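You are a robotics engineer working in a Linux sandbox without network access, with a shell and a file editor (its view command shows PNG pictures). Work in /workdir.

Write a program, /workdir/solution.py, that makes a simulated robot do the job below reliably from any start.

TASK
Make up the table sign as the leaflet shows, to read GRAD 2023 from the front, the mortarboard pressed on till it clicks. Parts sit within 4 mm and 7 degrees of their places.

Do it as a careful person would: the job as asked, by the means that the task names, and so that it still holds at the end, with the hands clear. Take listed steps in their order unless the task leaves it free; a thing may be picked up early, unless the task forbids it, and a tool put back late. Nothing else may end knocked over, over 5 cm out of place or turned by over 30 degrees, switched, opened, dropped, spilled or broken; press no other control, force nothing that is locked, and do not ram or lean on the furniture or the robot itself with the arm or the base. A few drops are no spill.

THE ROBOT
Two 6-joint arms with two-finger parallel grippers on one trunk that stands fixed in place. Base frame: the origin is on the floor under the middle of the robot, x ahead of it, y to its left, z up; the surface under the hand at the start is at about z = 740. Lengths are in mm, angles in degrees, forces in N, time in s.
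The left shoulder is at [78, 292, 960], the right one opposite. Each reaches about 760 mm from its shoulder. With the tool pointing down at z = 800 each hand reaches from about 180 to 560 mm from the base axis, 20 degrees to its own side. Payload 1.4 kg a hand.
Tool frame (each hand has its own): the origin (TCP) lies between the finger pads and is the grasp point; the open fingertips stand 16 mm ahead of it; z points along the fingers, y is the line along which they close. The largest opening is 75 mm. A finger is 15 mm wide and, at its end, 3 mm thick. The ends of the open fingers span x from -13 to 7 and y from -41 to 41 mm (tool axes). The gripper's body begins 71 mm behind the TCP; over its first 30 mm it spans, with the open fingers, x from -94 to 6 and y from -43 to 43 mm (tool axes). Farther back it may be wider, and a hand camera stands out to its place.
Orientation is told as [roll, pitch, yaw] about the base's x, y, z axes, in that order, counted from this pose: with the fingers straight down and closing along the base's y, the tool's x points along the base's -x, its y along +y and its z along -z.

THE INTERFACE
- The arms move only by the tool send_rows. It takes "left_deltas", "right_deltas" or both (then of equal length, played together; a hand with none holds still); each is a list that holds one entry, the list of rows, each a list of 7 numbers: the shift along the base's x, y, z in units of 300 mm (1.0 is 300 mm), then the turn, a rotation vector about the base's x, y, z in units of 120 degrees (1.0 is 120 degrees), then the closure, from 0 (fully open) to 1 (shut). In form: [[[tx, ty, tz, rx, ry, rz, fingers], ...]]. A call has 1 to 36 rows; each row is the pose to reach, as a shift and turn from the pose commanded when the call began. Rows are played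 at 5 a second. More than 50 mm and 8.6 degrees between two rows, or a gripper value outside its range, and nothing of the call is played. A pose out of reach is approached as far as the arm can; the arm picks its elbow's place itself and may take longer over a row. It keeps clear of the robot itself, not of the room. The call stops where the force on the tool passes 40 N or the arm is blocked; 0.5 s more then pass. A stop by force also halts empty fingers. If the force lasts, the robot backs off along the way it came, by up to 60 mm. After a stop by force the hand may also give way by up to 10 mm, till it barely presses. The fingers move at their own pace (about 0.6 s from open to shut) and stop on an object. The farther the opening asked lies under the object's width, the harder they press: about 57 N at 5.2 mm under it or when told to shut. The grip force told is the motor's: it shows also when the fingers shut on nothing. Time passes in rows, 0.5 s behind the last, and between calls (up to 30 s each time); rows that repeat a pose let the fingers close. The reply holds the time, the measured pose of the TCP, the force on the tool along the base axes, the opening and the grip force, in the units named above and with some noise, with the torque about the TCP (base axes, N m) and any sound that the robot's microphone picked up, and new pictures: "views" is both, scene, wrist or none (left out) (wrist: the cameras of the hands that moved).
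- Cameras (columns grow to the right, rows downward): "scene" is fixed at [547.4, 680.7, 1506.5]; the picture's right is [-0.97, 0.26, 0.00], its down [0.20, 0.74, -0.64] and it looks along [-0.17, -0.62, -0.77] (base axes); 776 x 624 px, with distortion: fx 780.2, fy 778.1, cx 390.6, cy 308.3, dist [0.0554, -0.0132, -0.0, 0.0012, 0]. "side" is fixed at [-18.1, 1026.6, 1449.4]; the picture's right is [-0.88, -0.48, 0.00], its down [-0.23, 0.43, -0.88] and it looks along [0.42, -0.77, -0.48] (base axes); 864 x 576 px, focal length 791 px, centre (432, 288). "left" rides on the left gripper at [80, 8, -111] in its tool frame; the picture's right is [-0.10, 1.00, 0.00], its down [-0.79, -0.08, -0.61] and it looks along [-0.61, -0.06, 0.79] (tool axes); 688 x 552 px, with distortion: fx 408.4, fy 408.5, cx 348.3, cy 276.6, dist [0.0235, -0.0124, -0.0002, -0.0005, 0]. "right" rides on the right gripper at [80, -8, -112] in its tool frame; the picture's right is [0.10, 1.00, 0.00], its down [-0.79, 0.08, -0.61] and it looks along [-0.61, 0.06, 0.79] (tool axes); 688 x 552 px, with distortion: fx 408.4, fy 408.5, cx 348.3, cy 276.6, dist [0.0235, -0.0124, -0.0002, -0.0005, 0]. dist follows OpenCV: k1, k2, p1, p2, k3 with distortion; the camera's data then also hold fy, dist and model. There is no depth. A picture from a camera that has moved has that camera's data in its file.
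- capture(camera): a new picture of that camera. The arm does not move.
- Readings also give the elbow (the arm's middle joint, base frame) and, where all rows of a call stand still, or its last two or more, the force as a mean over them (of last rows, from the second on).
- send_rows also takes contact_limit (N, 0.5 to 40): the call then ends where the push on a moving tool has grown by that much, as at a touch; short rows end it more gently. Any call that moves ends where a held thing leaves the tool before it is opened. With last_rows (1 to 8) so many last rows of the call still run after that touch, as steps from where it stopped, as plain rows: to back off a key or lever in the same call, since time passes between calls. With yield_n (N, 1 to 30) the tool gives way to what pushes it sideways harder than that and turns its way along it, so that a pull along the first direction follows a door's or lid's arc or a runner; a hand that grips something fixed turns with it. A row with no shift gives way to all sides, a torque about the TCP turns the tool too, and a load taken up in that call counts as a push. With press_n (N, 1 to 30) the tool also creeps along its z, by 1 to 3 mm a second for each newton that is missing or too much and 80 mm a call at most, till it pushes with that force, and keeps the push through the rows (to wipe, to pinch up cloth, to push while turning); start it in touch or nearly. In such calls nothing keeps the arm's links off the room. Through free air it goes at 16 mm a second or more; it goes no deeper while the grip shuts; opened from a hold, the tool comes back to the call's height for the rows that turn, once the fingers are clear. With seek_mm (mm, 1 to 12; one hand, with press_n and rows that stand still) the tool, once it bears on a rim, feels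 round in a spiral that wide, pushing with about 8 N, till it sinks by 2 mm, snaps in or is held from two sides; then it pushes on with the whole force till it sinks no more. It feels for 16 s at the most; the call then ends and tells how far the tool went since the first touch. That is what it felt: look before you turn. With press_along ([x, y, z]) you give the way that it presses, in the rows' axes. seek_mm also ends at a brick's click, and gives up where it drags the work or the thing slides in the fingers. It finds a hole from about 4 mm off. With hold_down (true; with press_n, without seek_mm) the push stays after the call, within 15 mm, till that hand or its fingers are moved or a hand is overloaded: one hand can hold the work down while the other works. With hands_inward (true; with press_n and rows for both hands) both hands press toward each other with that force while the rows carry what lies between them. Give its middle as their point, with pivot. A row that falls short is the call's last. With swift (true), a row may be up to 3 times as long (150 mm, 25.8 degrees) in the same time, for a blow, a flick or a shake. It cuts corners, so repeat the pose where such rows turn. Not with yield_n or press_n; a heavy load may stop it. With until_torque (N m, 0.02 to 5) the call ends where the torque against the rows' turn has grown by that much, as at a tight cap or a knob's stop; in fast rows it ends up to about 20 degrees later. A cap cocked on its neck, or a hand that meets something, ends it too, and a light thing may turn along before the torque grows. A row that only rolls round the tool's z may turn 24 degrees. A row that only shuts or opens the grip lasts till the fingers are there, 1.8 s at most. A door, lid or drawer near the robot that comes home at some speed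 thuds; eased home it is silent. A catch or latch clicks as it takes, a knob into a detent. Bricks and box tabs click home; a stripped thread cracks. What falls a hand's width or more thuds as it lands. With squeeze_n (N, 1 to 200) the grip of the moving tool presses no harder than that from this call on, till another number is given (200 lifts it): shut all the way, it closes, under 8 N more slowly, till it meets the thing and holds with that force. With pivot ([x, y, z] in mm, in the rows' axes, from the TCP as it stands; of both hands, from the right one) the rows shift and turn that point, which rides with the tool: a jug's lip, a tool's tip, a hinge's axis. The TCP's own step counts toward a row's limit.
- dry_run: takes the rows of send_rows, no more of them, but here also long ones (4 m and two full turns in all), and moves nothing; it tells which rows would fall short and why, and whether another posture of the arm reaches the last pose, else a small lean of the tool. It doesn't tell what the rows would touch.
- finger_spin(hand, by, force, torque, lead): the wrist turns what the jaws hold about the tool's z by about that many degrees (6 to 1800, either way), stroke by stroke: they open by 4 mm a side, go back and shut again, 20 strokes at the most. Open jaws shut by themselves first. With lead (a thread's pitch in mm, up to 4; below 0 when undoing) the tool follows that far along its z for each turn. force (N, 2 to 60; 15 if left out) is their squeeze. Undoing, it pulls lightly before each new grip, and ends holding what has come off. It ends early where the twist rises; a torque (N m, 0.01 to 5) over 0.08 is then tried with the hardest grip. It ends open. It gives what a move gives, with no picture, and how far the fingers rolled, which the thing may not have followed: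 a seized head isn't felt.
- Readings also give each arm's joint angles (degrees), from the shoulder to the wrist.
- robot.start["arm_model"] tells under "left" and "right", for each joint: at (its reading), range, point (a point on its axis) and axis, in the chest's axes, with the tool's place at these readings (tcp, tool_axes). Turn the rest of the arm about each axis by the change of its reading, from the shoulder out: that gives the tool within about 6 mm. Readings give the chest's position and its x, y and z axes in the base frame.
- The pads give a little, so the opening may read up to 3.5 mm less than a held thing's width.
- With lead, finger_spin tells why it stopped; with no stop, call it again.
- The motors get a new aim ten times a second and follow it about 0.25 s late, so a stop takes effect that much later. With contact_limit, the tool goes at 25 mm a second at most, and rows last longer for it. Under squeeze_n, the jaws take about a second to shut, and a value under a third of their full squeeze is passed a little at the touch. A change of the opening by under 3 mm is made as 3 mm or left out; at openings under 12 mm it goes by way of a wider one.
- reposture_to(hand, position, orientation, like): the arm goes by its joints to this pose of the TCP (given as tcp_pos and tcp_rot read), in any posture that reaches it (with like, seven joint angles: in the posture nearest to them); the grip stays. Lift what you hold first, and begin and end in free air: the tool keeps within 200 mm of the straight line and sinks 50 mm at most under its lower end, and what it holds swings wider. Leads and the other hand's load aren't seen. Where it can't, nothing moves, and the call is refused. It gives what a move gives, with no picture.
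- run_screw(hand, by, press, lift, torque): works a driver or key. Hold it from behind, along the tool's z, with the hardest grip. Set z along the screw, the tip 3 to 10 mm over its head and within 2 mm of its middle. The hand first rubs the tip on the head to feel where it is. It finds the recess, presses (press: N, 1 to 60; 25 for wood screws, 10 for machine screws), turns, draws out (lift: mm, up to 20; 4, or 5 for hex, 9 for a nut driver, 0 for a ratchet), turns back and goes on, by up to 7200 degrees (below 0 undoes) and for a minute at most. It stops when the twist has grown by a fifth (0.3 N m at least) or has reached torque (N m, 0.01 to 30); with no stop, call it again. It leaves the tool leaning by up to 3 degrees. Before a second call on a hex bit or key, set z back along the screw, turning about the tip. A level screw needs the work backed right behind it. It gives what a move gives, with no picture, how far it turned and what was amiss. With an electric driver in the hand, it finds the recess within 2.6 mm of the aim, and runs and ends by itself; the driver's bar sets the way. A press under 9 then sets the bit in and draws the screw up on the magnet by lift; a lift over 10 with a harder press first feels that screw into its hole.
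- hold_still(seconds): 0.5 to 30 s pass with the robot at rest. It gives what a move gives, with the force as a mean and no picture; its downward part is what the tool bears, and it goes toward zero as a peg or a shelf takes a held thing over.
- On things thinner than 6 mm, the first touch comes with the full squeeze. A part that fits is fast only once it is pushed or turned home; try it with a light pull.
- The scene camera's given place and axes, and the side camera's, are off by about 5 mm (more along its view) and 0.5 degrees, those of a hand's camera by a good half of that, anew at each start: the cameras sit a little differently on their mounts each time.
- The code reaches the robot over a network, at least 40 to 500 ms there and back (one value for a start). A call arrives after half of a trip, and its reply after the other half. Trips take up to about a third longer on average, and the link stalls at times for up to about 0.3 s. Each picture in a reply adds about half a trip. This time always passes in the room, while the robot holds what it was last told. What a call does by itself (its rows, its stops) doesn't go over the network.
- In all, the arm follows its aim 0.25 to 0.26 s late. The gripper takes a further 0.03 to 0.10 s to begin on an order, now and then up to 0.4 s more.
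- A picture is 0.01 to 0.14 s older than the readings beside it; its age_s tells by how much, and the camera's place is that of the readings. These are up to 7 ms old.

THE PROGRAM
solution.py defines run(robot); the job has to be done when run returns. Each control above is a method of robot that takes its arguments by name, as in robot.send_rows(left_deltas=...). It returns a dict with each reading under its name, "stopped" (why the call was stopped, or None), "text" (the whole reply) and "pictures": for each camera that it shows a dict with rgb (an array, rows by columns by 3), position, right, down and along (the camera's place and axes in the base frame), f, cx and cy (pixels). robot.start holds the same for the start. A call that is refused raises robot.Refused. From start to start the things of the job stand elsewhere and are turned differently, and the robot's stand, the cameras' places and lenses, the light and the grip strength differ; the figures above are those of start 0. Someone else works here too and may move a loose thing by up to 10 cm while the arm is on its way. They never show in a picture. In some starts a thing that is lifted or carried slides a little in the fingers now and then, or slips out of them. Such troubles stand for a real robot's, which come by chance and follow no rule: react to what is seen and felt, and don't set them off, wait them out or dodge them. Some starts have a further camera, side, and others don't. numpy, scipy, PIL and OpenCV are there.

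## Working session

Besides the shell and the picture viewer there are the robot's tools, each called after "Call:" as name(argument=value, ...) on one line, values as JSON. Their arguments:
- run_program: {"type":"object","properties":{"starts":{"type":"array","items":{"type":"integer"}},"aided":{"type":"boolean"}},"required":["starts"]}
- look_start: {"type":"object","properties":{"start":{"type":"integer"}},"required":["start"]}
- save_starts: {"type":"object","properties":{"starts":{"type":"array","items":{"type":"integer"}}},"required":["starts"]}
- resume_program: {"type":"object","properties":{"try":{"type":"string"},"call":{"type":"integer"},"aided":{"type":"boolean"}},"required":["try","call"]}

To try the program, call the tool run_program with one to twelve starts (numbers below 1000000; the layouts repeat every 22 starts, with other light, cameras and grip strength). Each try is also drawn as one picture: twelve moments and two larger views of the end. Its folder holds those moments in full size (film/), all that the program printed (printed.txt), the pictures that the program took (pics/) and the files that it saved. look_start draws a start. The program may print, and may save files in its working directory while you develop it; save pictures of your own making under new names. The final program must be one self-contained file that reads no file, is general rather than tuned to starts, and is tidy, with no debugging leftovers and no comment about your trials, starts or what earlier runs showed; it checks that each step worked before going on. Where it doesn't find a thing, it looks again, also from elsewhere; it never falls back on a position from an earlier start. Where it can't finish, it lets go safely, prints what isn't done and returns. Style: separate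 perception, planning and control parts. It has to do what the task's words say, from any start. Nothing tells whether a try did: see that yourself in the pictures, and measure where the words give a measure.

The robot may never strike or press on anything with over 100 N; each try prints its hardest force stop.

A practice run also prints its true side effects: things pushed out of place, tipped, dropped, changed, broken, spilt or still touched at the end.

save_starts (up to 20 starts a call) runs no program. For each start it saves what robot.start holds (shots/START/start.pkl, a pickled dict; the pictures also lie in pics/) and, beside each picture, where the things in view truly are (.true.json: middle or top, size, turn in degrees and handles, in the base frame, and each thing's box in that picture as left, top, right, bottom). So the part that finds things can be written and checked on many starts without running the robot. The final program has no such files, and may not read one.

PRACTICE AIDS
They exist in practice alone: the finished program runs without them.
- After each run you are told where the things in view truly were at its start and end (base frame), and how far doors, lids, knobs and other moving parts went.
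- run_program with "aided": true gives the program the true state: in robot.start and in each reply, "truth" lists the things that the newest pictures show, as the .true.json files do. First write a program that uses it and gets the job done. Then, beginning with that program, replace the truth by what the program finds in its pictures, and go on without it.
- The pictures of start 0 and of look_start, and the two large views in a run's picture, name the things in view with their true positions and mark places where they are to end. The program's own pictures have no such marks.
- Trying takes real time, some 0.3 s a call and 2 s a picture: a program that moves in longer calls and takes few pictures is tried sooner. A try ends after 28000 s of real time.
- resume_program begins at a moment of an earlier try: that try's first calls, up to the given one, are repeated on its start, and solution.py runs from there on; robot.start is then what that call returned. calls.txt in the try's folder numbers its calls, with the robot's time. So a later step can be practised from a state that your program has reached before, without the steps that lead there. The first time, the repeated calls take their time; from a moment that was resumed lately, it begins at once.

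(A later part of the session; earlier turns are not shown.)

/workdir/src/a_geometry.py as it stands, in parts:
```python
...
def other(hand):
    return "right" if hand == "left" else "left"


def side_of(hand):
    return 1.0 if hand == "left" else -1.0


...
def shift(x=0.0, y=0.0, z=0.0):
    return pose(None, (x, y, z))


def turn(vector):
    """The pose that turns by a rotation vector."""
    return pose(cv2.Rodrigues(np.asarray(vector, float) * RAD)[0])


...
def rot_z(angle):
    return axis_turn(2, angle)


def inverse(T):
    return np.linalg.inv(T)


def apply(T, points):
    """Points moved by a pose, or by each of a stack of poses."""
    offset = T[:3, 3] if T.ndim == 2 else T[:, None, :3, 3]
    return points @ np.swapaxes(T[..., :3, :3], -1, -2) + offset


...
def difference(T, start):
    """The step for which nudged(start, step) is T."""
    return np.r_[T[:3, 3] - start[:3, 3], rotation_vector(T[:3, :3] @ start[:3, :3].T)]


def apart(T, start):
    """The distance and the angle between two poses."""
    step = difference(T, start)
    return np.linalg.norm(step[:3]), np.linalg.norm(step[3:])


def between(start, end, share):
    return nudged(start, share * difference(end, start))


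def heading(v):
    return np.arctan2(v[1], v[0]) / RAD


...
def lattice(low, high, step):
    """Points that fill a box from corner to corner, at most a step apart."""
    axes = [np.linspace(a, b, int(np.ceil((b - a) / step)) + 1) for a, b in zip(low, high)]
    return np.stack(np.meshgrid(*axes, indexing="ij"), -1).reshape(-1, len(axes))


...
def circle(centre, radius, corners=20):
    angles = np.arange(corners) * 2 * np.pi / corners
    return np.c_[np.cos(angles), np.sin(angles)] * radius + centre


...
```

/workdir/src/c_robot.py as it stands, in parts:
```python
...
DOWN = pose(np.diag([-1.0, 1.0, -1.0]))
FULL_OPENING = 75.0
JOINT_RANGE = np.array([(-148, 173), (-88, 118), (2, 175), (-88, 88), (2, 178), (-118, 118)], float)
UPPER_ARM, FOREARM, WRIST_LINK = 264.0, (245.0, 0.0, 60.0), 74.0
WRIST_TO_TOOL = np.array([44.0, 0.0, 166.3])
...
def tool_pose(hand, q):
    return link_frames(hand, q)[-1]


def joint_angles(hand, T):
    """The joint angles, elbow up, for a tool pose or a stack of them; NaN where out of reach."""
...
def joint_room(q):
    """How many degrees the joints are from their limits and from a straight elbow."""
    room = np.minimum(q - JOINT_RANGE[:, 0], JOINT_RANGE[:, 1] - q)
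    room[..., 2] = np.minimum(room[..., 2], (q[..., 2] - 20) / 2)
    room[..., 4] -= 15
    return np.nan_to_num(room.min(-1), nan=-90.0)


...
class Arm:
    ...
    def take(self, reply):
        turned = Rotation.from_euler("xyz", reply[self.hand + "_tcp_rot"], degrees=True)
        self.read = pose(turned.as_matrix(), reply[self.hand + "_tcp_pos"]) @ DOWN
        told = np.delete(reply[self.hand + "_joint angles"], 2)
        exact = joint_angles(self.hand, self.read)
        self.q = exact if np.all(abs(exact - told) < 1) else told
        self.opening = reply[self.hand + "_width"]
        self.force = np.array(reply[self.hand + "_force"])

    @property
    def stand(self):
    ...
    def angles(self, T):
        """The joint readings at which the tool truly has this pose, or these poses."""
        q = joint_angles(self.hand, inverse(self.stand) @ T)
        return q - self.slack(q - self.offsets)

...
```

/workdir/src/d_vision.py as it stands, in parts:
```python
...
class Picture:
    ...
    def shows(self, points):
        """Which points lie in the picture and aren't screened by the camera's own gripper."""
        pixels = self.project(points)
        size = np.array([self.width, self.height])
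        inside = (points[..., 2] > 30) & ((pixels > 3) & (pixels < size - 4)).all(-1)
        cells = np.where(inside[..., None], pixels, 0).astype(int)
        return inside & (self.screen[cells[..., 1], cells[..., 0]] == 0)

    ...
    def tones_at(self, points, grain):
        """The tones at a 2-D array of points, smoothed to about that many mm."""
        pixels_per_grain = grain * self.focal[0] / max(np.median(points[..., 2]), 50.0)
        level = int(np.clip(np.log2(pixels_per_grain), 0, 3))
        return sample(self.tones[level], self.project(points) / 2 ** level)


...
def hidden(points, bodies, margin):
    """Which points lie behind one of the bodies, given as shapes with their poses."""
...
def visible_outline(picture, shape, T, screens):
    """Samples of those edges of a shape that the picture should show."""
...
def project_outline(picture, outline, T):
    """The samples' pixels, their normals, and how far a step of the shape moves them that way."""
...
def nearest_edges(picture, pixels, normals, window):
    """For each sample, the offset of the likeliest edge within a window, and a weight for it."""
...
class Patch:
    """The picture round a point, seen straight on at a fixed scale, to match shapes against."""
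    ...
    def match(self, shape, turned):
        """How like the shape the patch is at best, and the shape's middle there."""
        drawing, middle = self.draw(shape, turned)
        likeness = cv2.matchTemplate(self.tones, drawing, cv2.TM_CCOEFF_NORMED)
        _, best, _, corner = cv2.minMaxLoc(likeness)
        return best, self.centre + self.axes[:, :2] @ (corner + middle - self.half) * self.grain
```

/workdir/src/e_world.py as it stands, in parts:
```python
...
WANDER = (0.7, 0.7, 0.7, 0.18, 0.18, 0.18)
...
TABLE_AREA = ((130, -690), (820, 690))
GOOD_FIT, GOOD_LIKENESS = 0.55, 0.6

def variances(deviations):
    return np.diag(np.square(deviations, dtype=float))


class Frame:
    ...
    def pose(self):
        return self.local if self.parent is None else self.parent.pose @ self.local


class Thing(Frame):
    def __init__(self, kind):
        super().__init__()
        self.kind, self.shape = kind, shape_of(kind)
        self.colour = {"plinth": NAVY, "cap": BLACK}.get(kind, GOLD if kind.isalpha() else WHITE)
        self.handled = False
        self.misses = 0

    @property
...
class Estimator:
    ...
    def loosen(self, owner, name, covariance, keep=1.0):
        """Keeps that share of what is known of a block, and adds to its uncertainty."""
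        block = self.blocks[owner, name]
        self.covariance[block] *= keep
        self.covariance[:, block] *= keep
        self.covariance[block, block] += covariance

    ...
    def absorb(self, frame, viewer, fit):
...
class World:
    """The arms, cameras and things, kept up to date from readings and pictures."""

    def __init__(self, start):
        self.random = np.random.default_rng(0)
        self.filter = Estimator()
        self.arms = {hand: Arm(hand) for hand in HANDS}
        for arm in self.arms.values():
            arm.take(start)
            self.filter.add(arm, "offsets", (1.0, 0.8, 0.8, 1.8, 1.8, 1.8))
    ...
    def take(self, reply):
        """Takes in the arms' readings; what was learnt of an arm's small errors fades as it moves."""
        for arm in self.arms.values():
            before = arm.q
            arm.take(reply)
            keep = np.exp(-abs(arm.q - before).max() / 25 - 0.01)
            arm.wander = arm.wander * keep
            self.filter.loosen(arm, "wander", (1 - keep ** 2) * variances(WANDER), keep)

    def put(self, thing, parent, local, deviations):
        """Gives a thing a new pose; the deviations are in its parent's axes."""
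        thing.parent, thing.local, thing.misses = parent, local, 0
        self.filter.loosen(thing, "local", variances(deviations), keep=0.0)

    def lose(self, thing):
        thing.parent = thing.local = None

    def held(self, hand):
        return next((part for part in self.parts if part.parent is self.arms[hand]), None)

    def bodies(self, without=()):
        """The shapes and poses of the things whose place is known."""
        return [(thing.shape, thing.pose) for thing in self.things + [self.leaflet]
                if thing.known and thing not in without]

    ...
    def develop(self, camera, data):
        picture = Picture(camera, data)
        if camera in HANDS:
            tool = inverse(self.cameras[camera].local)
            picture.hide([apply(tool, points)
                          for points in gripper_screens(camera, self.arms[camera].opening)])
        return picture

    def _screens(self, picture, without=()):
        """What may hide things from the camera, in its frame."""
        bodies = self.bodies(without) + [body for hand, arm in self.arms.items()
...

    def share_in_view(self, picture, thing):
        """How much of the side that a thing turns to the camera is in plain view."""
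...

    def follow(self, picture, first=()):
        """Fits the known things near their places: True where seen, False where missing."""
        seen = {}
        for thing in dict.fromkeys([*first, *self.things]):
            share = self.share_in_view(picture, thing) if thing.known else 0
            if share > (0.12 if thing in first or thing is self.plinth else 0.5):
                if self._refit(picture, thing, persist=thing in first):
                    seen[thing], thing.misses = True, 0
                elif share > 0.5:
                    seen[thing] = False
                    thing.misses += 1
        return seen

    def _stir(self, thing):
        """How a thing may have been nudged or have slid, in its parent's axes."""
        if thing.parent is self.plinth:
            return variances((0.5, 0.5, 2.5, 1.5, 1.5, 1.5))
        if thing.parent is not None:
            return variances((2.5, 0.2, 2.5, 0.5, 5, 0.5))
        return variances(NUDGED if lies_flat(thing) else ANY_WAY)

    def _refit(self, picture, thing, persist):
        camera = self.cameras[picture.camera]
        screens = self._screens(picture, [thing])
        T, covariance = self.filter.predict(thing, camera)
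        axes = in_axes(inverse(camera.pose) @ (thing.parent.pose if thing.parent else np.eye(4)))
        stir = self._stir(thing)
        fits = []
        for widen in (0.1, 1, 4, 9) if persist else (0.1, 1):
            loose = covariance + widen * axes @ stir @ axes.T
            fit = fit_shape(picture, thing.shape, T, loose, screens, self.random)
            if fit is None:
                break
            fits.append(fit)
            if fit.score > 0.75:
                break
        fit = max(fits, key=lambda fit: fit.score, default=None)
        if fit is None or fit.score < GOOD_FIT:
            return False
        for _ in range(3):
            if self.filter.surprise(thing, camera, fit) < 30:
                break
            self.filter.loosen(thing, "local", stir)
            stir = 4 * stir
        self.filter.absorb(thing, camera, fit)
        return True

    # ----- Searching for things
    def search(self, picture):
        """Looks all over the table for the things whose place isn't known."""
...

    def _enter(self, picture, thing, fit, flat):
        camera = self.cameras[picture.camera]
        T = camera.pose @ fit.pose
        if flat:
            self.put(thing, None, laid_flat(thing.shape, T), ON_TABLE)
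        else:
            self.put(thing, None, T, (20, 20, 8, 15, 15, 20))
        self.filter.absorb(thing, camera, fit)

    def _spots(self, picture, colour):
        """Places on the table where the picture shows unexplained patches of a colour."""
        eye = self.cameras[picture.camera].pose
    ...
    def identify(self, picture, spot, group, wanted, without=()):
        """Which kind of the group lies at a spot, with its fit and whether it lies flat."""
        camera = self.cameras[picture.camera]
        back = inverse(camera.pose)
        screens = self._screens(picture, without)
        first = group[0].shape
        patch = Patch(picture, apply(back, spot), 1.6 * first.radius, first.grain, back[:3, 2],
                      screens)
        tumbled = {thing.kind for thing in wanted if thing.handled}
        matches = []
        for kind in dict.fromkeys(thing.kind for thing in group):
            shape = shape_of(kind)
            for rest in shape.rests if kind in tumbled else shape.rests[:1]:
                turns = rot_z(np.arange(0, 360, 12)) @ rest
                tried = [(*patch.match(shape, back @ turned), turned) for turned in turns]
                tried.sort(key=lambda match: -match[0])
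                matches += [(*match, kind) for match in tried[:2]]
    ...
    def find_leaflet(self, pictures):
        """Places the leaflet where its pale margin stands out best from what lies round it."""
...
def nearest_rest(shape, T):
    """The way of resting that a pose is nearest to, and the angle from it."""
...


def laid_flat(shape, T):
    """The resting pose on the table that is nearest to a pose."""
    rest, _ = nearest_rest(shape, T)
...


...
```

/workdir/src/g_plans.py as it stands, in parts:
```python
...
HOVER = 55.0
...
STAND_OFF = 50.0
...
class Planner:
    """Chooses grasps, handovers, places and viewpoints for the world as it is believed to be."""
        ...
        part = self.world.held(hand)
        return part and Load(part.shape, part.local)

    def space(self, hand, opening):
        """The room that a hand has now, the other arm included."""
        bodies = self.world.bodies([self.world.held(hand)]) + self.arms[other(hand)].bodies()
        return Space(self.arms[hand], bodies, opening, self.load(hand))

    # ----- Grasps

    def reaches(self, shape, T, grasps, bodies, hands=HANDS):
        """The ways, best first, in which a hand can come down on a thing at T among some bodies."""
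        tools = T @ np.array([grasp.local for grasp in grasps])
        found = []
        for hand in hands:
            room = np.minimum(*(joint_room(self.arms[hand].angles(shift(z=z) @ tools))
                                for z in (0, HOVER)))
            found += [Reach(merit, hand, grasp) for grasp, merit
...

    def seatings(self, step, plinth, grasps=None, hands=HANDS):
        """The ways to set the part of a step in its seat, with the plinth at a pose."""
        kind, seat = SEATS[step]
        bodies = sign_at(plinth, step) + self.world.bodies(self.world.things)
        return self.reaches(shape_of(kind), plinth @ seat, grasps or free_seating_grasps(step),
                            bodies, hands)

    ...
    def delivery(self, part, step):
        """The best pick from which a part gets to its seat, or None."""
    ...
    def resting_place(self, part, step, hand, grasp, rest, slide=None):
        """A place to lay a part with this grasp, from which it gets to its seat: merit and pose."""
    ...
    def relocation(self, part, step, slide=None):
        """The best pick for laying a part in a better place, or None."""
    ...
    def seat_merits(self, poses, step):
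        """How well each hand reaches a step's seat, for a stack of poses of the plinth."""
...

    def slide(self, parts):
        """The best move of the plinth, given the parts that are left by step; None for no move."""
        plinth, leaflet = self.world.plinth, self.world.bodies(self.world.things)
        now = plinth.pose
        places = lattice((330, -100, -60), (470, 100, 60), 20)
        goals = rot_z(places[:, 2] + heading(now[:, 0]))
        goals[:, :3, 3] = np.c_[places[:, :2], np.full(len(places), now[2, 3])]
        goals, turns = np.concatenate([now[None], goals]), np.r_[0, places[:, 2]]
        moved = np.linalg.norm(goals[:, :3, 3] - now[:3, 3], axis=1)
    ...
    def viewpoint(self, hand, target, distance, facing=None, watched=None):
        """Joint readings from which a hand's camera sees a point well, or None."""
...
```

```bash
cd /workdir; python3 - <<'EOF'
p='/workdir/src/e_world.py';s=open(p).read()
s=s.replace('''        self.handled = False
        self.misses = 0
''','''        self.tumbled = False
''')
s=s.replace("thing.parent, thing.local, thing.misses = parent, local, 0","thing.parent, thing.local = parent, local")
s=s.replace("if thing.handled}","if thing.tumbled}")
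a=s.index('    def follow(self, picture');b=s.index('    def _stir(')
s=s[:a]+'''    def observe(self, picture, first=()):
        """Brings the world up to date with a picture, and tells how well each thing in it fits."""
        scores = {}
        for thing in dict.fromkeys([*first, *self.things]):
            share = self.share_in_view(picture, thing) if thing.known else 0
            if share > (0.12 if thing in first or thing is self.plinth else 0.5):
                score = self._refit(picture, thing, persist=thing in first)
                if score:
                    scores[thing] = score
                    if thing.kind == "cap":
                        self._find_tassel(picture, thing)
                elif share > 0.6 and thing.parent is None and self._is_gone(picture, thing):
                    self.lose(thing)
        self.search(picture)
        return scores

    def _is_gone(self, picture, thing):
        back = inverse(self.cameras[picture.camera].pose)
        middle, shape = apply(back, thing.middle), thing.shape
        patch = Patch(picture, middle, 1.2 * shape.radius, shape.grain, back[:3, 2],
                      self._screens(picture, [thing]))
        likeness, found = patch.match(shape, back @ thing.pose)
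        return likeness < GOOD_LIKENESS - 0.1 or np.linalg.norm(found - middle) > 12

    def _find_tassel(self, picture, cap):
        """Turns the square cap by quarters till its cord lies where the picture shows it."""
        T = inverse(self.cameras[picture.camera].pose) @ cap.pose
        cord = lattice((-1.5, -25, BOARD_TOP + 0.5), (1.5, -9, BOARD_TOP + 0.5), 0.75)
        cords = apply(T @ rot_z([0, 90, 180, 270]), cord)
        points = cords.reshape(-1, 3)
        shown = picture.shows(points) & ~hidden(points, self._screens(picture, [cap]), 1.0)
        yellow = picture.tones_at(cords, 0.5)[..., 1] * shown.reshape(4, -1)
        yellow = np.percentile(yellow, 80, axis=1)
        if T[:3, 2] @ T[:3, 3] < 0 and yellow.max() > np.sort(yellow)[-2] + 0.2:
            cap.local = cap.local @ rot_z(90 * yellow.argmax())

'''+s[b:]
s=s.replace('''        if fit is None or fit.score < GOOD_FIT:
            return False
        for _ in range(3):''','''        if fit is None or fit.score < GOOD_FIT:
            return 0.0
        for _ in range(3):''')
s=s.replace('''        self.filter.absorb(thing, camera, fit)
        return True
''','''        self.filter.absorb(thing, camera, fit)
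        return fit.score
''')
s=s.replace('''    def held(self, hand):''','''    def attach(self, part, hand, grasp):
        """A hand has shut on a part, which squares it and centres it between the pads."""
        local = inverse(self.arms[hand].pose) @ part.pose
        local = turn(np.cross(local[:3, :3] @ grasp[:3, 1], Y) / RAD) @ local
        local = shift(y=-(local @ grasp)[1, 3]) @ local
        self.put(part, self.arms[hand], local, (2, 0.4, 2, 0.8, 3, 0.8))

    def held(self, hand):''')
s=s.replace('''    def _enter(self, picture, thing, fit, flat):''','''    def confirm(self, picture, thing):
        """Whether a close picture bears out what a thing is and how it lies; if not, it is put right."""
        group = [one for one in self.things if one.colour == thing.colour]
        kind, fit, flat = self.identify(picture, thing.middle, group, [thing], without=[thing])
        if kind == thing.kind:
            distance, angle = apart(self.cameras[picture.camera].pose @ fit.pose, thing.pose)
            if distance < 6 and (angle < 10 or kind == "cap"):
                return True
        self.lose(thing)
        loose = [one for one in group if one.kind == kind and one.parent is None]
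        if loose:
            self._enter(picture, min(loose, key=lambda one: one.known), fit, flat)
        return False

    def _enter(self, picture, thing, fit, flat):''')
s=s.replace('''            self.put(thing, None, T, (20, 20, 8, 15, 15, 20))
        self.filter.absorb(thing, camera, fit)
''','''            self.put(thing, None, T, (20, 20, 8, 15, 15, 20))
        self.filter.absorb(thing, camera, fit)
        if thing.kind == "cap":
            self._find_tassel(picture, thing)
''')
s=s.replace('''            self.filter.loosen(arm, "wander", (1 - keep ** 2) * variances(WANDER), keep)
''','''            self.filter.loosen(arm, "wander", (1 - keep ** 2) * variances(WANDER), keep)
            part = self.held(arm.hand)
            if part is not None:
                self.filter.loosen(part, "local", 0.01 * self._stir(part))
''')
open(p,'w').write(s)
p='/workdir/src/c_robot.py';s=open(p).read()
s=s.replace('''        self.q = exact if np.all(abs(exact - told) < 1) else told
''','''        q = exact if np.all(abs(exact - told) < 1) else told
        if self.q is not None:
            self.play = np.clip(self.play - (q - self.q), -PLAY, PLAY)
        self.q = q
''')
s=s.replace('''UPPER_ARM, FOREARM,''','''PLAY = np.array([0.15, 0.05, 0, 0, 0, 0])
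UPPER_ARM, FOREARM,''')
open(p,'w').write(s)
EOF
cat > src/h_control.py <<'EOF'


# ======================================================================================
# Control
# ======================================================================================

# How far friction keeps each joint behind its aim.
LAG = np.array([0.17, 0.62, 0.35, 0.35, 0.38, 0.28])
# The longest shift and turn of a row.
BRISK, STEADY, GENTLE = (36.0, 7.5), (14.0, 3.0), (4.0, 1.0)
MOST_ROWS = 36


class Trouble(Exception):
    """A step didn't work."""


def spaced(start, end, pose_at, pace):
    """The points of a straight line at which the tool's poses are no more than a row apart."""
    count = 1
    while True:
        points = np.linspace(start, end, count + 1)
        poses = [pose_at(point) for point in points]
        excess = np.max([np.divide(apart(a, b), pace) for a, b in zip(poses, poses[1:])])
        if excess <= 1:
            return list(points[1:])
        count = max(count + 1, int(count * excess))


class Rig:
    """Moves the arms and takes pictures, and keeps the world up to date with the replies."""

    def __init__(self, robot, world, planner):
        self.robot, self.world, self.planner, self.arms = robot, world, planner, world.arms
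        self.aims = {hand: arm.read for hand, arm in self.arms.items()}
        self.aim_is_exact = dict.fromkeys(HANDS, False)
        self.openings = dict.fromkeys(HANDS, FULL_OPENING)
        self.widths = {}

    def _take(self, reply):
        self.world.take(reply)
        for hand in HANDS:
            part = self.world.held(hand)
            if part is not None and abs(self.arms[hand].opening - self.widths[hand]) > 4:
                self.world.lose(part)
                part.tumbled = True
                raise Trouble(f"the {part.kind} slipped from the {hand} hand")

    def play(self, hand, poses, **options):
        """Sends the aim through some poses, as they are read; gives the last reply."""
        for first in range(0, len(poses), MOST_ROWS):
            chunk = poses[first:first + MOST_ROWS]
            steps = np.array([difference(T, self.aims[hand]) for T in chunk])
            closure = np.full(len(chunk), 1 - self.openings[hand] / FULL_OPENING)
            rows = np.c_[steps[:, :3] / 300, steps[:, 3:] / 120, closure]
            reply = self.robot.send_rows(**{hand + "_deltas": [rows.tolist()]}, **options)
            self.aims[hand] = chunk[-1]
            try:
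                self._take(reply)
            finally:
                if reply["stopped"] or "press_n" in options:
                    self.aims[hand], self.aim_is_exact[hand] = self.arms[hand].read, False
            if reply["stopped"]:
                if not options:
                    raise Trouble(f"the {hand} arm was stopped: {reply['stopped']}")
                break
        return reply

    def _follow(self, hand, qs, **options):
        """Moves through joint readings, aiming ahead of each joint by its friction."""
        last = self.arms[hand].q
        lead = np.clip(np.nan_to_num(joint_angles(hand, self.aims[hand]) - last), -2 * LAG, 2 * LAG)
        if not np.all(joint_room(np.array(qs)) > -10):
            raise Trouble(f"the {hand} arm can't reach")
        aims = []
        for q in qs:
            way = np.sign(q - last) * (abs(q - last) > 0.03)
            lead = np.where(way == 0, lead, way * np.maximum(way * lead, 0.85 * LAG))
            last = np.where(way == 0, last, q)
            aims.append(tool_pose(hand, last + lead))
        poses, before = [], self.aims[hand]
        for aim in aims:
            poses += [between(before, aim, share)
                      for share in spaced(0, 1, functools.partial(between, before, aim), (48, 8.4))]
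            before = aim
        return self.play(hand, poses + poses[-1:] * 2, **options)

    def _fix_aim(self, hand):
        """Rows count from the last aim, which isn't told after a stop: this sets it anew."""
        T = self.arms[hand].read
        orientation = Rotation.from_matrix((T @ DOWN)[:3, :3]).as_euler("xyz", degrees=True)
        try:
            reply = self.robot.reposture_to(hand=hand, position=T[:3, 3].tolist(),
                                            orientation=orientation.tolist())
        except self.robot.Refused:
            return
        self.aims[hand], self.aim_is_exact[hand] = T, True
        self._take(reply)

    def travel(self, hand, q, opening=None):
        """Goes to joint readings by a free route, opening as asked on the way."""
        arm = self.arms[hand]
        if not self.aim_is_exact[hand] and arm.pose[2, 3] > TABLE_Z + 40:
            self._fix_aim(hand)
        opening = self.openings[hand] if opening is None else opening
        route = self.planner.route(hand, q, max(opening, arm.opening))
        if route is None:
            raise Trouble(f"no free route for the {hand} arm")
        self.openings[hand] = opening
        qs, pose_at = [], functools.partial(tool_pose, hand)
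        for start, end in zip([arm.q, *route], route):
            leg = [start] + spaced(start, end, pose_at, BRISK)
            qs += [0.65 * start + 0.35 * leg[1], *leg[1:-1], 0.35 * leg[-2] + 0.65 * end, end]
        self._follow(hand, qs)

    def park(self, hand):
        if abs(self.arms[hand].q - PARKED).max() > 3:
            self.travel(hand, PARKED)

    def glide(self, hand, T, pace=STEADY, **options):
        """Moves the tool in a straight line to a true pose."""
        arm = self.arms[hand]
        pose_at = functools.partial(between, arm.pose, T)
        shares = [0.0] + spaced(0, 1, pose_at, pace)
        shares.insert(-1, 0.3 * shares[-2] + 0.7)
        qs = arm.angles(np.array([pose_at(share) for share in shares]))
        return self._follow(hand, list(qs[1:] - qs[0] + arm.q), **options)

    def settle(self, hand, T, tolerance, point=np.zeros(3)):
        """Glides to a pose, and corrects till a point of the tool is within a tolerance of its place."""
        for _ in range(5):
            now = self.arms[hand].pose
            miss = np.linalg.norm(apply(now, point) - apply(T, point))
            if miss < tolerance and apart(now, T)[1] < 0.5 + tolerance / 2:
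                return True
            self.glide(hand, T)
        return miss < 2 * tolerance

    def set_opening(self, hand, opening):
        self.openings[hand] = opening
        self.play(hand, [self.aims[hand]] * 4)

    def grip(self, hand, width):
        """Shuts the fingers, and tells whether they hold something of that width."""
        self.set_opening(hand, 0.0)
        self.widths[hand] = self.arms[hand].opening
        return -5 < self.widths[hand] - width < 2.5

    def press(self, hand, force, rows=6, **options):
        """Pushes straight down with a force."""
        return self.play(hand, [self.aims[hand]] * rows, press_n=force, press_along=[0, 0, -1],
                         **options)

    def picture(self, camera):
        return self.world.develop(camera, self.robot.capture(camera=camera)["pictures"][camera])

    def look(self, cameras, first=()):
        """Takes pictures, and gives the best fit of each thing that they show."""
        scores = {}
        for camera in cameras:
            for thing, score in self.world.observe(self.picture(camera), first).items():
                scores[thing] = max(score, scores.get(thing, 0))
        return scores
EOF
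cat > src/i_job.py <<'EOF'


# ======================================================================================
# The job
# ======================================================================================

MOST_TROUBLES = 30
SURVEY_SPOTS = ((520, 0), (500, 280), (330, 0), (650, 120), (330, 300), (640, 400))


def is_seated(part, seat, distance=2.5, angle=5.0):
    middle = part.shape.centre
    return (np.linalg.norm(apply(part.local, middle) - apply(seat, middle)) < distance
            and apart(part.local, seat)[1] < angle)


class Job:
    def __init__(self, robot):
        self.start = robot.start
        self.world = World(robot.start)
        self.planner = Planner(self.world)
        self.rig = Rig(robot, self.world, self.planner)
        self.plinth, self.arms = self.world.plinth, self.world.arms
        self.fixed_cameras = [name for name in ("scene", "side") if name in self.world.cameras]
        self.seated = {}

    def run(self):
        pictures = [self.world.develop(name, self.start["pictures"][name])
                    for name in self.fixed_cameras + list(HANDS)]
        self.world.find_leaflet(pictures)
        for picture in pictures:
            self.world.observe(picture)
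        troubles = 0
        while len(self.seated) < len(SEATS) and troubles < MOST_TROUBLES:
            try:
                self.advance()
            except Trouble as trouble:
                print(f"Trying again: {trouble}.")
                troubles += 1
        for hand in HANDS:
            self.rig.park(hand)

    def parts_left(self):
        """The parts that aren't seated yet, by step. Of two alike, each goes to the far seat."""
        steps = [step for step in range(len(SEATS)) if step not in self.seated]
        steps.sort(key=lambda step: (self.plinth.pose @ SEATS[step][1])[1, 3])
        loose = [part for part in self.world.parts if part not in self.seated.values()]
        loose.sort(key=lambda part: -part.middle[1] if part.known else 0)
        parts = {}
        for step in steps:
            parts[step] = next(part for part in loose
                               if part.kind == SEATS[step][0] and part not in parts.values())
        return dict(sorted(parts.items()))

    def advance(self):
        """Does the next thing that is needed."""
        step = min(set(range(len(SEATS))) - set(self.seated))
        for hand in HANDS:
            part = self.world.held(hand)
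            if part is not None:
                return self.deliver(part, step)
        self.survey()
        parts = self.parts_left()
        if not self.planner.seats_in_reach(parts):
            return self.move_plinth(parts)
        part = parts[step]
        pick = self.planner.delivery(part, step)
        if pick is None:
            return self.relocate(part, step)
        self.pick(part, pick)
        self.deliver(part, step)

    # ----- Looking

    def survey(self):
        """Looks over the table from the parked hands, and from elsewhere for what is missing."""
        for hand in HANDS:
            self.rig.park(hand)
        self.rig.look(self.fixed_cameras + list(HANDS))
        for (x, y), hand in itertools.product(SURVEY_SPOTS, HANDS):
            if all(thing.known for thing in self.world.things):
                return
            q = self.planner.viewpoint(hand, np.array([x, y * side_of(hand), TABLE_Z]), 330)
            if q is not None:
                self.rig.travel(hand, q, FULL_OPENING)
                self.rig.look([hand] + self.fixed_cameras)
                self.rig.park(hand)
        missing = [thing.kind for thing in self.world.things if not thing.known]
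        if missing:
            raise Trouble(f"can't find {', '.join(missing)}")

    def watch(self, hand, thing, target, facing=None):
        """Brings a free hand's camera to bear on a point; gives the cameras that do."""
        q = self.planner.viewpoint(hand, target, 190, facing, thing)
        if q is None:
            return []
        self.rig.travel(hand, q, FULL_OPENING)
        return [hand]

    # ----- Taking hold

    def close_on(self, thing, reach):
        """Brings a hand down on a thing, looking on the way, and shuts it."""
        rig, hand, grasp = self.rig, reach.hand, reach.grasp
        planned = thing.pose
        rig.travel(hand, self.arms[hand].angles(shift(z=HOVER) @ planned @ grasp.local),
                   grasp.opening)
        rig.look(self.fixed_cameras[:1])
        picture = rig.picture(hand)
        score = self.world.observe(picture, [thing]).get(thing, 0)
        if thing.known and score < SURE_FIT and thing is not self.plinth:
            score = self.world.confirm(picture, thing)
        if not score or not self.planner.still_free(thing, planned, reach):
            raise Trouble(f"the {thing.kind} isn't where it was")
        rig.glide(hand, shift(z=20) @ thing.pose @ grasp.local)
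        if thing not in rig.look([hand], [thing]) or not self.planner.still_free(thing, planned, reach):
            self.lift(hand)
            raise Trouble(f"the {thing.kind} isn't where it was")
        rig.settle(hand, shift(z=20) @ thing.pose @ grasp.local, 2.5)
        rig.settle(hand, thing.pose @ grasp.local, 1.5)
        if not rig.grip(hand, grasp.width):
            rig.set_opening(hand, grasp.opening)
            self.lift(hand)
            raise Trouble(f"the {hand} hand missed the {thing.kind}")

    def lift(self, hand, height=HOVER):
        self.rig.glide(hand, shift(z=height) @ self.arms[hand].pose)

    def pick(self, part, reach):
        self.close_on(part, reach)
        self.world.attach(part, reach.hand, reach.grasp.local)
        self.grasp = reach.grasp
        self.lift(reach.hand)
        self.rig.look([reach.hand], [part])

    def held_grasp(self, part):
        return self.grasp._replace(local=inverse(part.local))

    # ----- Making room

    def move_plinth(self, parts):
        slide = self.planner.slide(parts)
        if slide is None or slide.reach is None:
            raise Trouble("found no way to bring the plinth within reach")
        for step in slide.in_the_way:
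            self.relocate(parts[step], step, slide)
        for hand in HANDS:
            self.rig.park(hand)
        rig, plinth, hand, grasp = self.rig, self.plinth, slide.reach.hand, slide.reach.grasp
        self.close_on(plinth, slide.reach)
        hold = inverse(plinth.pose) @ self.arms[hand].pose
        rig.glide(hand, slide.goal @ hold)
        self.world.put(plinth, None, laid_flat(plinth.shape, self.arms[hand].pose @ inverse(hold)),
                       (6, 6, 0.15, 0.1, 0.1, 4))
        rig.glide(hand, plinth.pose @ hold)
        rig.set_opening(hand, grasp.opening)
        self.lift(hand)
        rig.look([hand], [plinth])

    def relocate(self, part, step, slide=None):
        for hand in HANDS:
            self.rig.park(hand)
        pick = self.planner.relocation(part, step, slide)
        if pick is None:
            raise Trouble(f"found no way to move the {part.kind}")
        rest, _ = nearest_rest(part.shape, part.pose)
        self.pick(part, pick)
        self.lay_down(part, step, rest, slide)

    def lay_down(self, part, step, rest, slide=None):
        rig, hand, grasp = self.rig, part.parent.hand, self.held_grasp(part)
        place = self.planner.resting_place(part, step, hand, grasp, rest, slide)
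        if place is None:
            raise Trouble(f"found no place for the {part.kind}")
        T = place[1]
        rig.travel(hand, self.arms[hand].angles(shift(z=HOVER) @ T @ grasp.local))
        rig.look([hand], [part])
        rig.settle(hand, shift(z=1.0) @ T @ inverse(part.local), 2.0)
        self.world.put(part, None, laid_flat(part.shape, part.pose), (3, 3, 0.15, 0.1, 0.1, 3))
        rig.set_opening(hand, grasp.opening)
        self.lift(hand)
        rig.look([hand], [part])

    # ----- From the hand to the seat

    def deliver(self, part, step):
        hand = part.parent.hand
        grasp = self.held_grasp(part)
        if not self.planner.can_seat(step, hand, grasp):
            handover = self.planner.handover(part, hand, grasp,
                                             self.planner.seatings(step, self.plinth.pose))
            if handover is None:
                return self.lay_down(part, step, part.shape.rests[0])
            self.hand_over(part, handover)
        self.seat(part, step)

    def hand_over(self, part, handover):
        rig, giver = self.rig, part.parent.hand
        taker, grasp = other(giver), handover.grasp
        rig.park(taker)
        rig.travel(giver, handover.q)
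        rig.look([giver], [part])
        rig.travel(taker, self.arms[taker].angles(part.pose @ grasp.local @ shift(z=-STAND_OFF)),
                   grasp.opening)
        if part not in rig.look([taker, giver], [part]):
            raise Trouble(f"can't see the {part.kind} in the {giver} hand")
        rig.settle(taker, part.pose @ grasp.local @ shift(z=-28), 2.5)
        rig.look([taker], [part])
        rig.settle(taker, part.pose @ grasp.local, 1.2)
        if not rig.grip(taker, grasp.width):
            rig.set_opening(taker, grasp.opening)
            rig.glide(taker, self.arms[taker].pose @ shift(z=-STAND_OFF))
            raise Trouble(f"the {taker} hand missed the {part.kind}")
        self.world.attach(part, taker, grasp.local)
        opening, self.grasp = self.grasp.opening, grasp
        rig.set_opening(giver, opening)
        rig.glide(giver, self.arms[giver].pose @ shift(z=-STAND_OFF))
        rig.look([giver, taker], [part])

    def seat(self, part, step):
        rig, hand, plinth = self.rig, part.parent.hand, self.plinth
        arm, seat = self.arms[hand], SEATS[step][1]
        depth = PIN_TOP - POST_TOP if part.kind == "cap" else FOOT

        def over_seat(height):
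            return plinth.pose @ shift(z=height) @ seat @ inverse(part.local)

        rig.park(other(hand))
        rig.travel(hand, arm.angles(over_seat(HOVER - 10)))
        rig.look([hand], [plinth, part])
        cameras = [hand] + self.watch(other(hand), part, apply(plinth.pose @ seat, (depth + 15) * Z),
                                      plinth.pose[:3, 1])
        rig.look(cameras[1:], [plinth, part])
        rig.settle(hand, over_seat(depth + 5), 1.5, part.local[:3, 3])
        rig.look(cameras, [plinth, part])
        rig.settle(hand, over_seat(depth + 2.5), 0.6, part.local[:3, 3])
        rig.glide(hand, over_seat(-1), GENTLE)
        if part.kind == "cap":
            rig.press(hand, 20, 15)
        rig.look(cameras, [plinth, part])
        if (inverse(plinth.pose) @ part.pose)[2, 3] > seat[2, 3] + 6:
            rig.glide(hand, over_seat(depth + 10))
            raise Trouble(f"the {part.kind} didn't go into its seat")
        self.world.put(part, plinth, seat, (0.5, 0.5, 1.5, 1, 1, 1))
        rig.set_opening(hand, self.grasp.opening)
        self.lift(hand)
        rig.look(cameras, [plinth, part])
        self.seated[step] = part


def run(robot):
    Job(robot).run()
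EOF
python3 - <<'EOF'
p='/workdir/src/g_plans.py';s=open(p).read()
s=s.replace('''    # ----- Grasps
''','''    def route(self, hand, q, opening):
        if not joint_room(q) > 0:
            return None
        return self.space(hand, opening).route(q, self.random)

    # ----- Grasps
''')
s=s.replace('''    def seatings(self, step,''','''    def still_free(self, thing, planned, reach):
        """Whether a reach that was planned for a thing at one pose does for it as it lies now."""
        return (thing.known and np.all(np.less(apart(thing.pose, planned), (25, 15)))
                and bool(self.reaches(thing.shape, thing.pose, [reach.grasp],
                                      self.world.bodies([thing]), [reach.hand])))

    def can_seat(self, step, hand, grasp):
        """Whether a hand can set the part that it holds in its seat without a new grasp."""
        closing = X if SEATS[step][0] == "cap" else Y
        return (abs(grasp.local[:3, 1] @ closing) > 0.9
                and bool(self.seatings(step, self.world.plinth.pose, [grasp], [hand])))

    def seatings(self, step,''')
s=s.replace('''    def slide(self, parts):''','''    def seats_in_reach(self, steps):
        plinth = self.world.plinth.pose
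        return all(max(self.seat_merits(plinth[None], step).values()) > 0
                   and self.seatings(step, plinth) for step in steps)

    def slide(self, parts):''')
open(p,'w').write(s)
p='/workdir/src/e_world.py';s=open(p).read()
s=s.replace("GOOD_FIT, GOOD_LIKENESS = 0.55, 0.6","GOOD_FIT, SURE_FIT, GOOD_LIKENESS = 0.55, 0.85, 0.6")
open(p,'w').write(s)
EOF
cat > dev/hooks.py <<'EOF'


# ---- DEV HOOKS
import time as _time, pickle as _pickle, traceback as _tb
np.set_printoptions(precision=1,suppress=True,linewidth=250)
_KIND={'sign plinth':'plinth','mortarboard':'cap','g-shaped letter':'G','r-shaped letter':'R','a-shaped letter':'A','d-shaped letter':'D','two-shaped numeral':'2','zero-shaped numeral':'0','three-shaped numeral':'3'}
_S={'n':0,'pic':0,'clock':0,'moves':[],'calls':0}
_log=open('log.txt','w')
def _p(*a): print(f"[{_S['calls']} {_S['clock']:.0f}]",*a,file=_log,flush=True)
def _draw(world,pic,scale=1.25,gamma=0.7):
    im=(255*(pic.rgb[...,::-1]/255.)**gamma).astype(np.uint8)
    im=cv2.resize(im,None,fx=scale,fy=scale,interpolation=cv2.INTER_CUBIC)
    back=inverse(world.cameras[pic.camera].pose)
    for t in world.things:
        if not t.known: continue
        T=back@t.pose;o=visible_outline(pic,t.shape,T,world._screens(pic,[t]))
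        if len(o.points)==0: continue
        px,n,_=project_outline(pic,o,T);off,w=nearest_edges(pic,px,n,1.5)
        for p,ok in zip(px[::2],((w>0)&(abs(off)<0.8))[::2]): cv2.circle(im,tuple(np.round(((p+0.5)*scale-0.5)*16).astype(int)),10,(0,255,0) if ok else (0,0,255),-1,cv2.LINE_AA,4)
    return im[::-1,::-1] if pic.camera in HANDS else im
def _wrap(cls,name,post=None,pre=None):
    f=getattr(cls,name)
    def g(self,*a,**k):
        c=pre(self,*a,**k) if pre else None
        r=f(self,*a,**k)
        if post: post(self,r,c,*a,**k)
        return r
    setattr(cls,name,g)
def _rel(w,t):
    if not t.known: return '?'
    if t is w.plinth or t.parent is None: return f"{t.middle}@{heading(t.pose[:,0]):.0f}"
    T=inverse(w.plinth.pose)@t.pose if w.plinth.known else t.pose
    s=min((s for k,s in SEATS if k==t.kind),key=lambda s:apart(s,T)[0]);d=difference(T,s)
    return f"seat{d}" if np.linalg.norm(d[:3])<70 else f"held{difference(t.local,_S.get('l0',t.local))}"
def _obs(w,r,c,pic,first=()):
    _S['pic']+=1
    lost=[t.kind for t in w.things if c[0][t] and not t.known];new=[t.kind for t in w.things if not c[0][t] and t.known]
    _p('   pic',_S['pic'],pic.camera,' '.join(f"{t.kind[:2]}{'*' if t in first else ''}:{s:.2f}" for t,s in r.items()),'| MISS' if any(t not in r for t in first) else '',('LOST',lost) if lost else '',('NEW',new) if new else '',' '.join(t.kind+_rel(w,t) for t in first if t is not w.plinth or len(first)==1),f"{_time.process_time()-c[1]:.1f}s")
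    if DRAW: cv2.imwrite(f"o{_S['pic']:03d}_{pic.camera}.jpg",_draw(w,pic),[1,80])
_wrap(World,'observe',_obs,lambda w,*a,**k:({t:t.known for t in w.things},_time.process_time()))
_wrap(World,'attach',lambda w,r,c,part,*a:_S.update(l0=part.local))
_wrap(World,'confirm',lambda w,r,c,pic,t:_p('   confirm',t.kind,r))
def _gl(rig,r,c,hand,T,*a,**k):
    arm=rig.arms[hand];_p('   glide',hand[0],f"{apart(c,T)[0]:.1f} err",difference(arm.pose,T),'F',arm.force,'w',arm.opening)
_wrap(Rig,'glide',_gl,lambda rig,hand,*a,**k:rig.arms[hand].pose)
_wrap(Rig,'travel',lambda rig,r,c,hand,q,*a:_p('   travel',hand[0],q.round(),'err',(rig.arms[hand].q-q).round(2).tolist(),rig.arms[hand].pose[:3,3]))
_wrap(Rig,'grip',lambda rig,r,c,hand,w:_p('   grip',hand[0],w,rig.arms[hand].opening,r,'moved',difference(rig.arms[hand].pose,c)),lambda rig,hand,w:rig.arms[hand].pose)
_wrap(Rig,'press',lambda rig,r,c,hand,*a,**k:_p('   press',hand[0],a,k,'moved',difference(rig.arms[hand].pose,c),'F',rig.arms[hand].force),lambda rig,hand,*a,**k:rig.arms[hand].pose)
def _gname(g):
    L=g.local;p=apply(L,9*Z)
    return f"{'xyz'[np.argmax(abs(L[:3,1]))]}{p.round().astype(int).tolist()}z{L[:3,2].round(2).tolist()}c{np.sign(L[2,0]):+.0f}o{g.opening:.0f}"
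def _nm(x):
    if isinstance(x,Thing): return x.kind
    if isinstance(x,Reach): return f"{x.hand} {_gname(x.grasp)} m{x.merit:.0f}"
    if isinstance(x,Handover): return f"{_gname(x.grasp)} m{x.merit:.0f}"
    if isinstance(x,Slide): return f"goal {x.goal[:2,3]}@{heading(x.goal[:,0]):.0f} clear {x.in_the_way} {x.reach and _nm(x.reach)}"
    return str(x) if isinstance(x,(int,str)) else ''
for _n in JOBSTEPS:
    if hasattr(Job,_n): _wrap(Job,_n,None,lambda job,*a,_n=_n,**k:_p(_n.upper(),*map(_nm,a)))
_wrap(Planner,'slide',lambda pl,r,c,*a,**k:_p('SLIDE',r and _nm(r)))
class _Robot:
    def __init__(s,robot): s.r=robot;s.start=robot.start;s.Refused=robot.Refused
    def __getattr__(s,name):
        def f(**k):
            r=getattr(s.r,name)(**k);_S['calls']+=1;_S['clock']=r.get('clock',_S['clock'])
            extra=[l for l in r.get('text','').split('\n') if l.split(':')[0] not in r or 'sound' in l]
            if name!='capture' and (r.get('stopped') or any(w in r['text'].lower() for w in ('sound','click','thud','short','felt','sank'))): _p('   !!',name,r.get('stopped'),[l for l in r['text'].split('\n') if not l.startswith(('left','right','chest','clock'))][:6])
            if name!='capture': _S['moves'].append((name,k,{a:b for a,b in r.items() if a not in('pictures','text')},dict(_S['job'].rig.aims) if 'job' in _S else None))
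            return r
        return f
_print=print
def print(*a,**k):
    _print(*a,**k)
    if 'file' not in k: _p('PRINT',*a)
_wrap(Job,'run',None,lambda job:_S.update(job=job))
_run=run
def run(robot):
    t0=_time.process_time()
    try: _run(_Robot(robot))
    except Exception: _print(_tb.format_exc()[-1500:]);_p(_tb.format_exc())
    _print(f"calls {_S['calls']} pics {_S['pic']} clock {_S['clock']:.0f} cpu {_time.process_time()-t0:.0f}")
    _pickle.dump(_S['moves'],open('moves.pkl','wb'))
EOF
cat > dev/build.py <<'EOF'
import glob,sys
s=''.join(open(f).read() for f in sorted(glob.glob('/workdir/src/*.py')))
if len(sys.argv)>1:
    s+=f"\nDRAW={'d' in sys.argv[1]}\nJOBSTEPS='survey close_on move_plinth relocate lay_down hand_over seat press_home inspect recover find_fallen'.split()\n"+''.join(a+'\n' for a in sys.argv[2:])+open('/workdir/dev/hooks.py').read()
open('/workdir/solution.py','w').write(s);compile(s,'s','exec')
EOF
python3 dev/build.py d MOST_TROUBLES=3
```

```text
(no output)
```

Call:
run_program(starts=[4])

```text
start 4: the program ran to its end; ended at 634 s after 370 calls; force stops 0; side effects: sg three is still touched; picture: runs/009_start4/film.png
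truly, at the start (base frame, mm): sign plinth middle [372.0, -19.0, 779.0], turned -152.0 degrees; g-shaped letter middle [577.0, -365.0, 748.0], turned -94.0 degrees; r-shaped letter middle [626.0, 142.0, 748.0], turned -81.0 degrees; a-shaped letter middle [568.0, -265.0, 748.0], turned -89.0 degrees; d-shaped letter middle [621.0, 262.0, 748.0], turned -105.0 degrees; two-shaped numeral middle [546.0, -187.0, 748.0], turned -83.0 degrees; zero-shaped numeral middle [512.0, 269.0, 748.0], turned -111.0 degrees; two-shaped numeral middle [413.0, 164.0, 748.0], turned -89.0 degrees; three-shaped numeral middle [452.0, -252.0, 748.0], turned -102.0 degrees; mortarboard middle [329.0, -245.0, 751.0], turned -15.0 degrees
truly, at the end (base frame, mm): sign plinth middle [372.0, -19.0, 779.0], turned -152.0 degrees; g-shaped letter middle [473.0, 2.0, 846.0], turned -151.0 degrees; r-shaped letter middle [415.0, -29.0, 846.0], turned -152.0 degrees; a-shaped letter middle [357.0, -61.0, 846.0], turned -152.0 degrees; d-shaped letter middle [299.0, -92.0, 846.0], turned -151.0 degrees; two-shaped numeral middle [454.0, 60.0, 781.0], turned -152.0 degrees; zero-shaped numeral middle [410.0, 36.0, 781.0], turned -151.0 degrees; two-shaped numeral middle [366.0, 12.0, 781.0], turned -151.0 degrees; three-shaped numeral middle [317.0, -14.0, 789.0], turned -152.0 degrees; mortarboard middle [329.0, -245.0, 751.0], turned -15.0 degrees
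Trying again: the G isn't where it was.
Trying again: the 3 didn't go into its seat.
Trying again: found no place for the 3.
Traceback (most recent call last):
  File "solution.py", line 2368, in run
    try: _run(_Robot(robot))
         ~~~~^^^^^^^^^^^^^^^
  File "solution.py", line 2285, in run
    Job(robot).run()
    ~~~~~~~~~~~~~~^^
  File "solution.py", line 2314, in g
    r=f(self,*a,**k)
  File "solution.py", line 2074, in run
    self.rig.park(hand)
    ~~~~~~~~~~~~~^^^^^^
  File "solution.py", line 1988, in park
    self.travel(hand, PARKED)
    ~~~~~~~~~~~^^^^^^^^^^^^^^
  File "solution.py", line 2314, in g
    r=f(self,*a,**k)
  File "solution.py", line 1978, in travel
    raise Trouble(f"no free route for the {hand} arm")
<run_path>.Trouble: no free route for the left arm

calls 370 pics 153 clock 634 cpu 72
```

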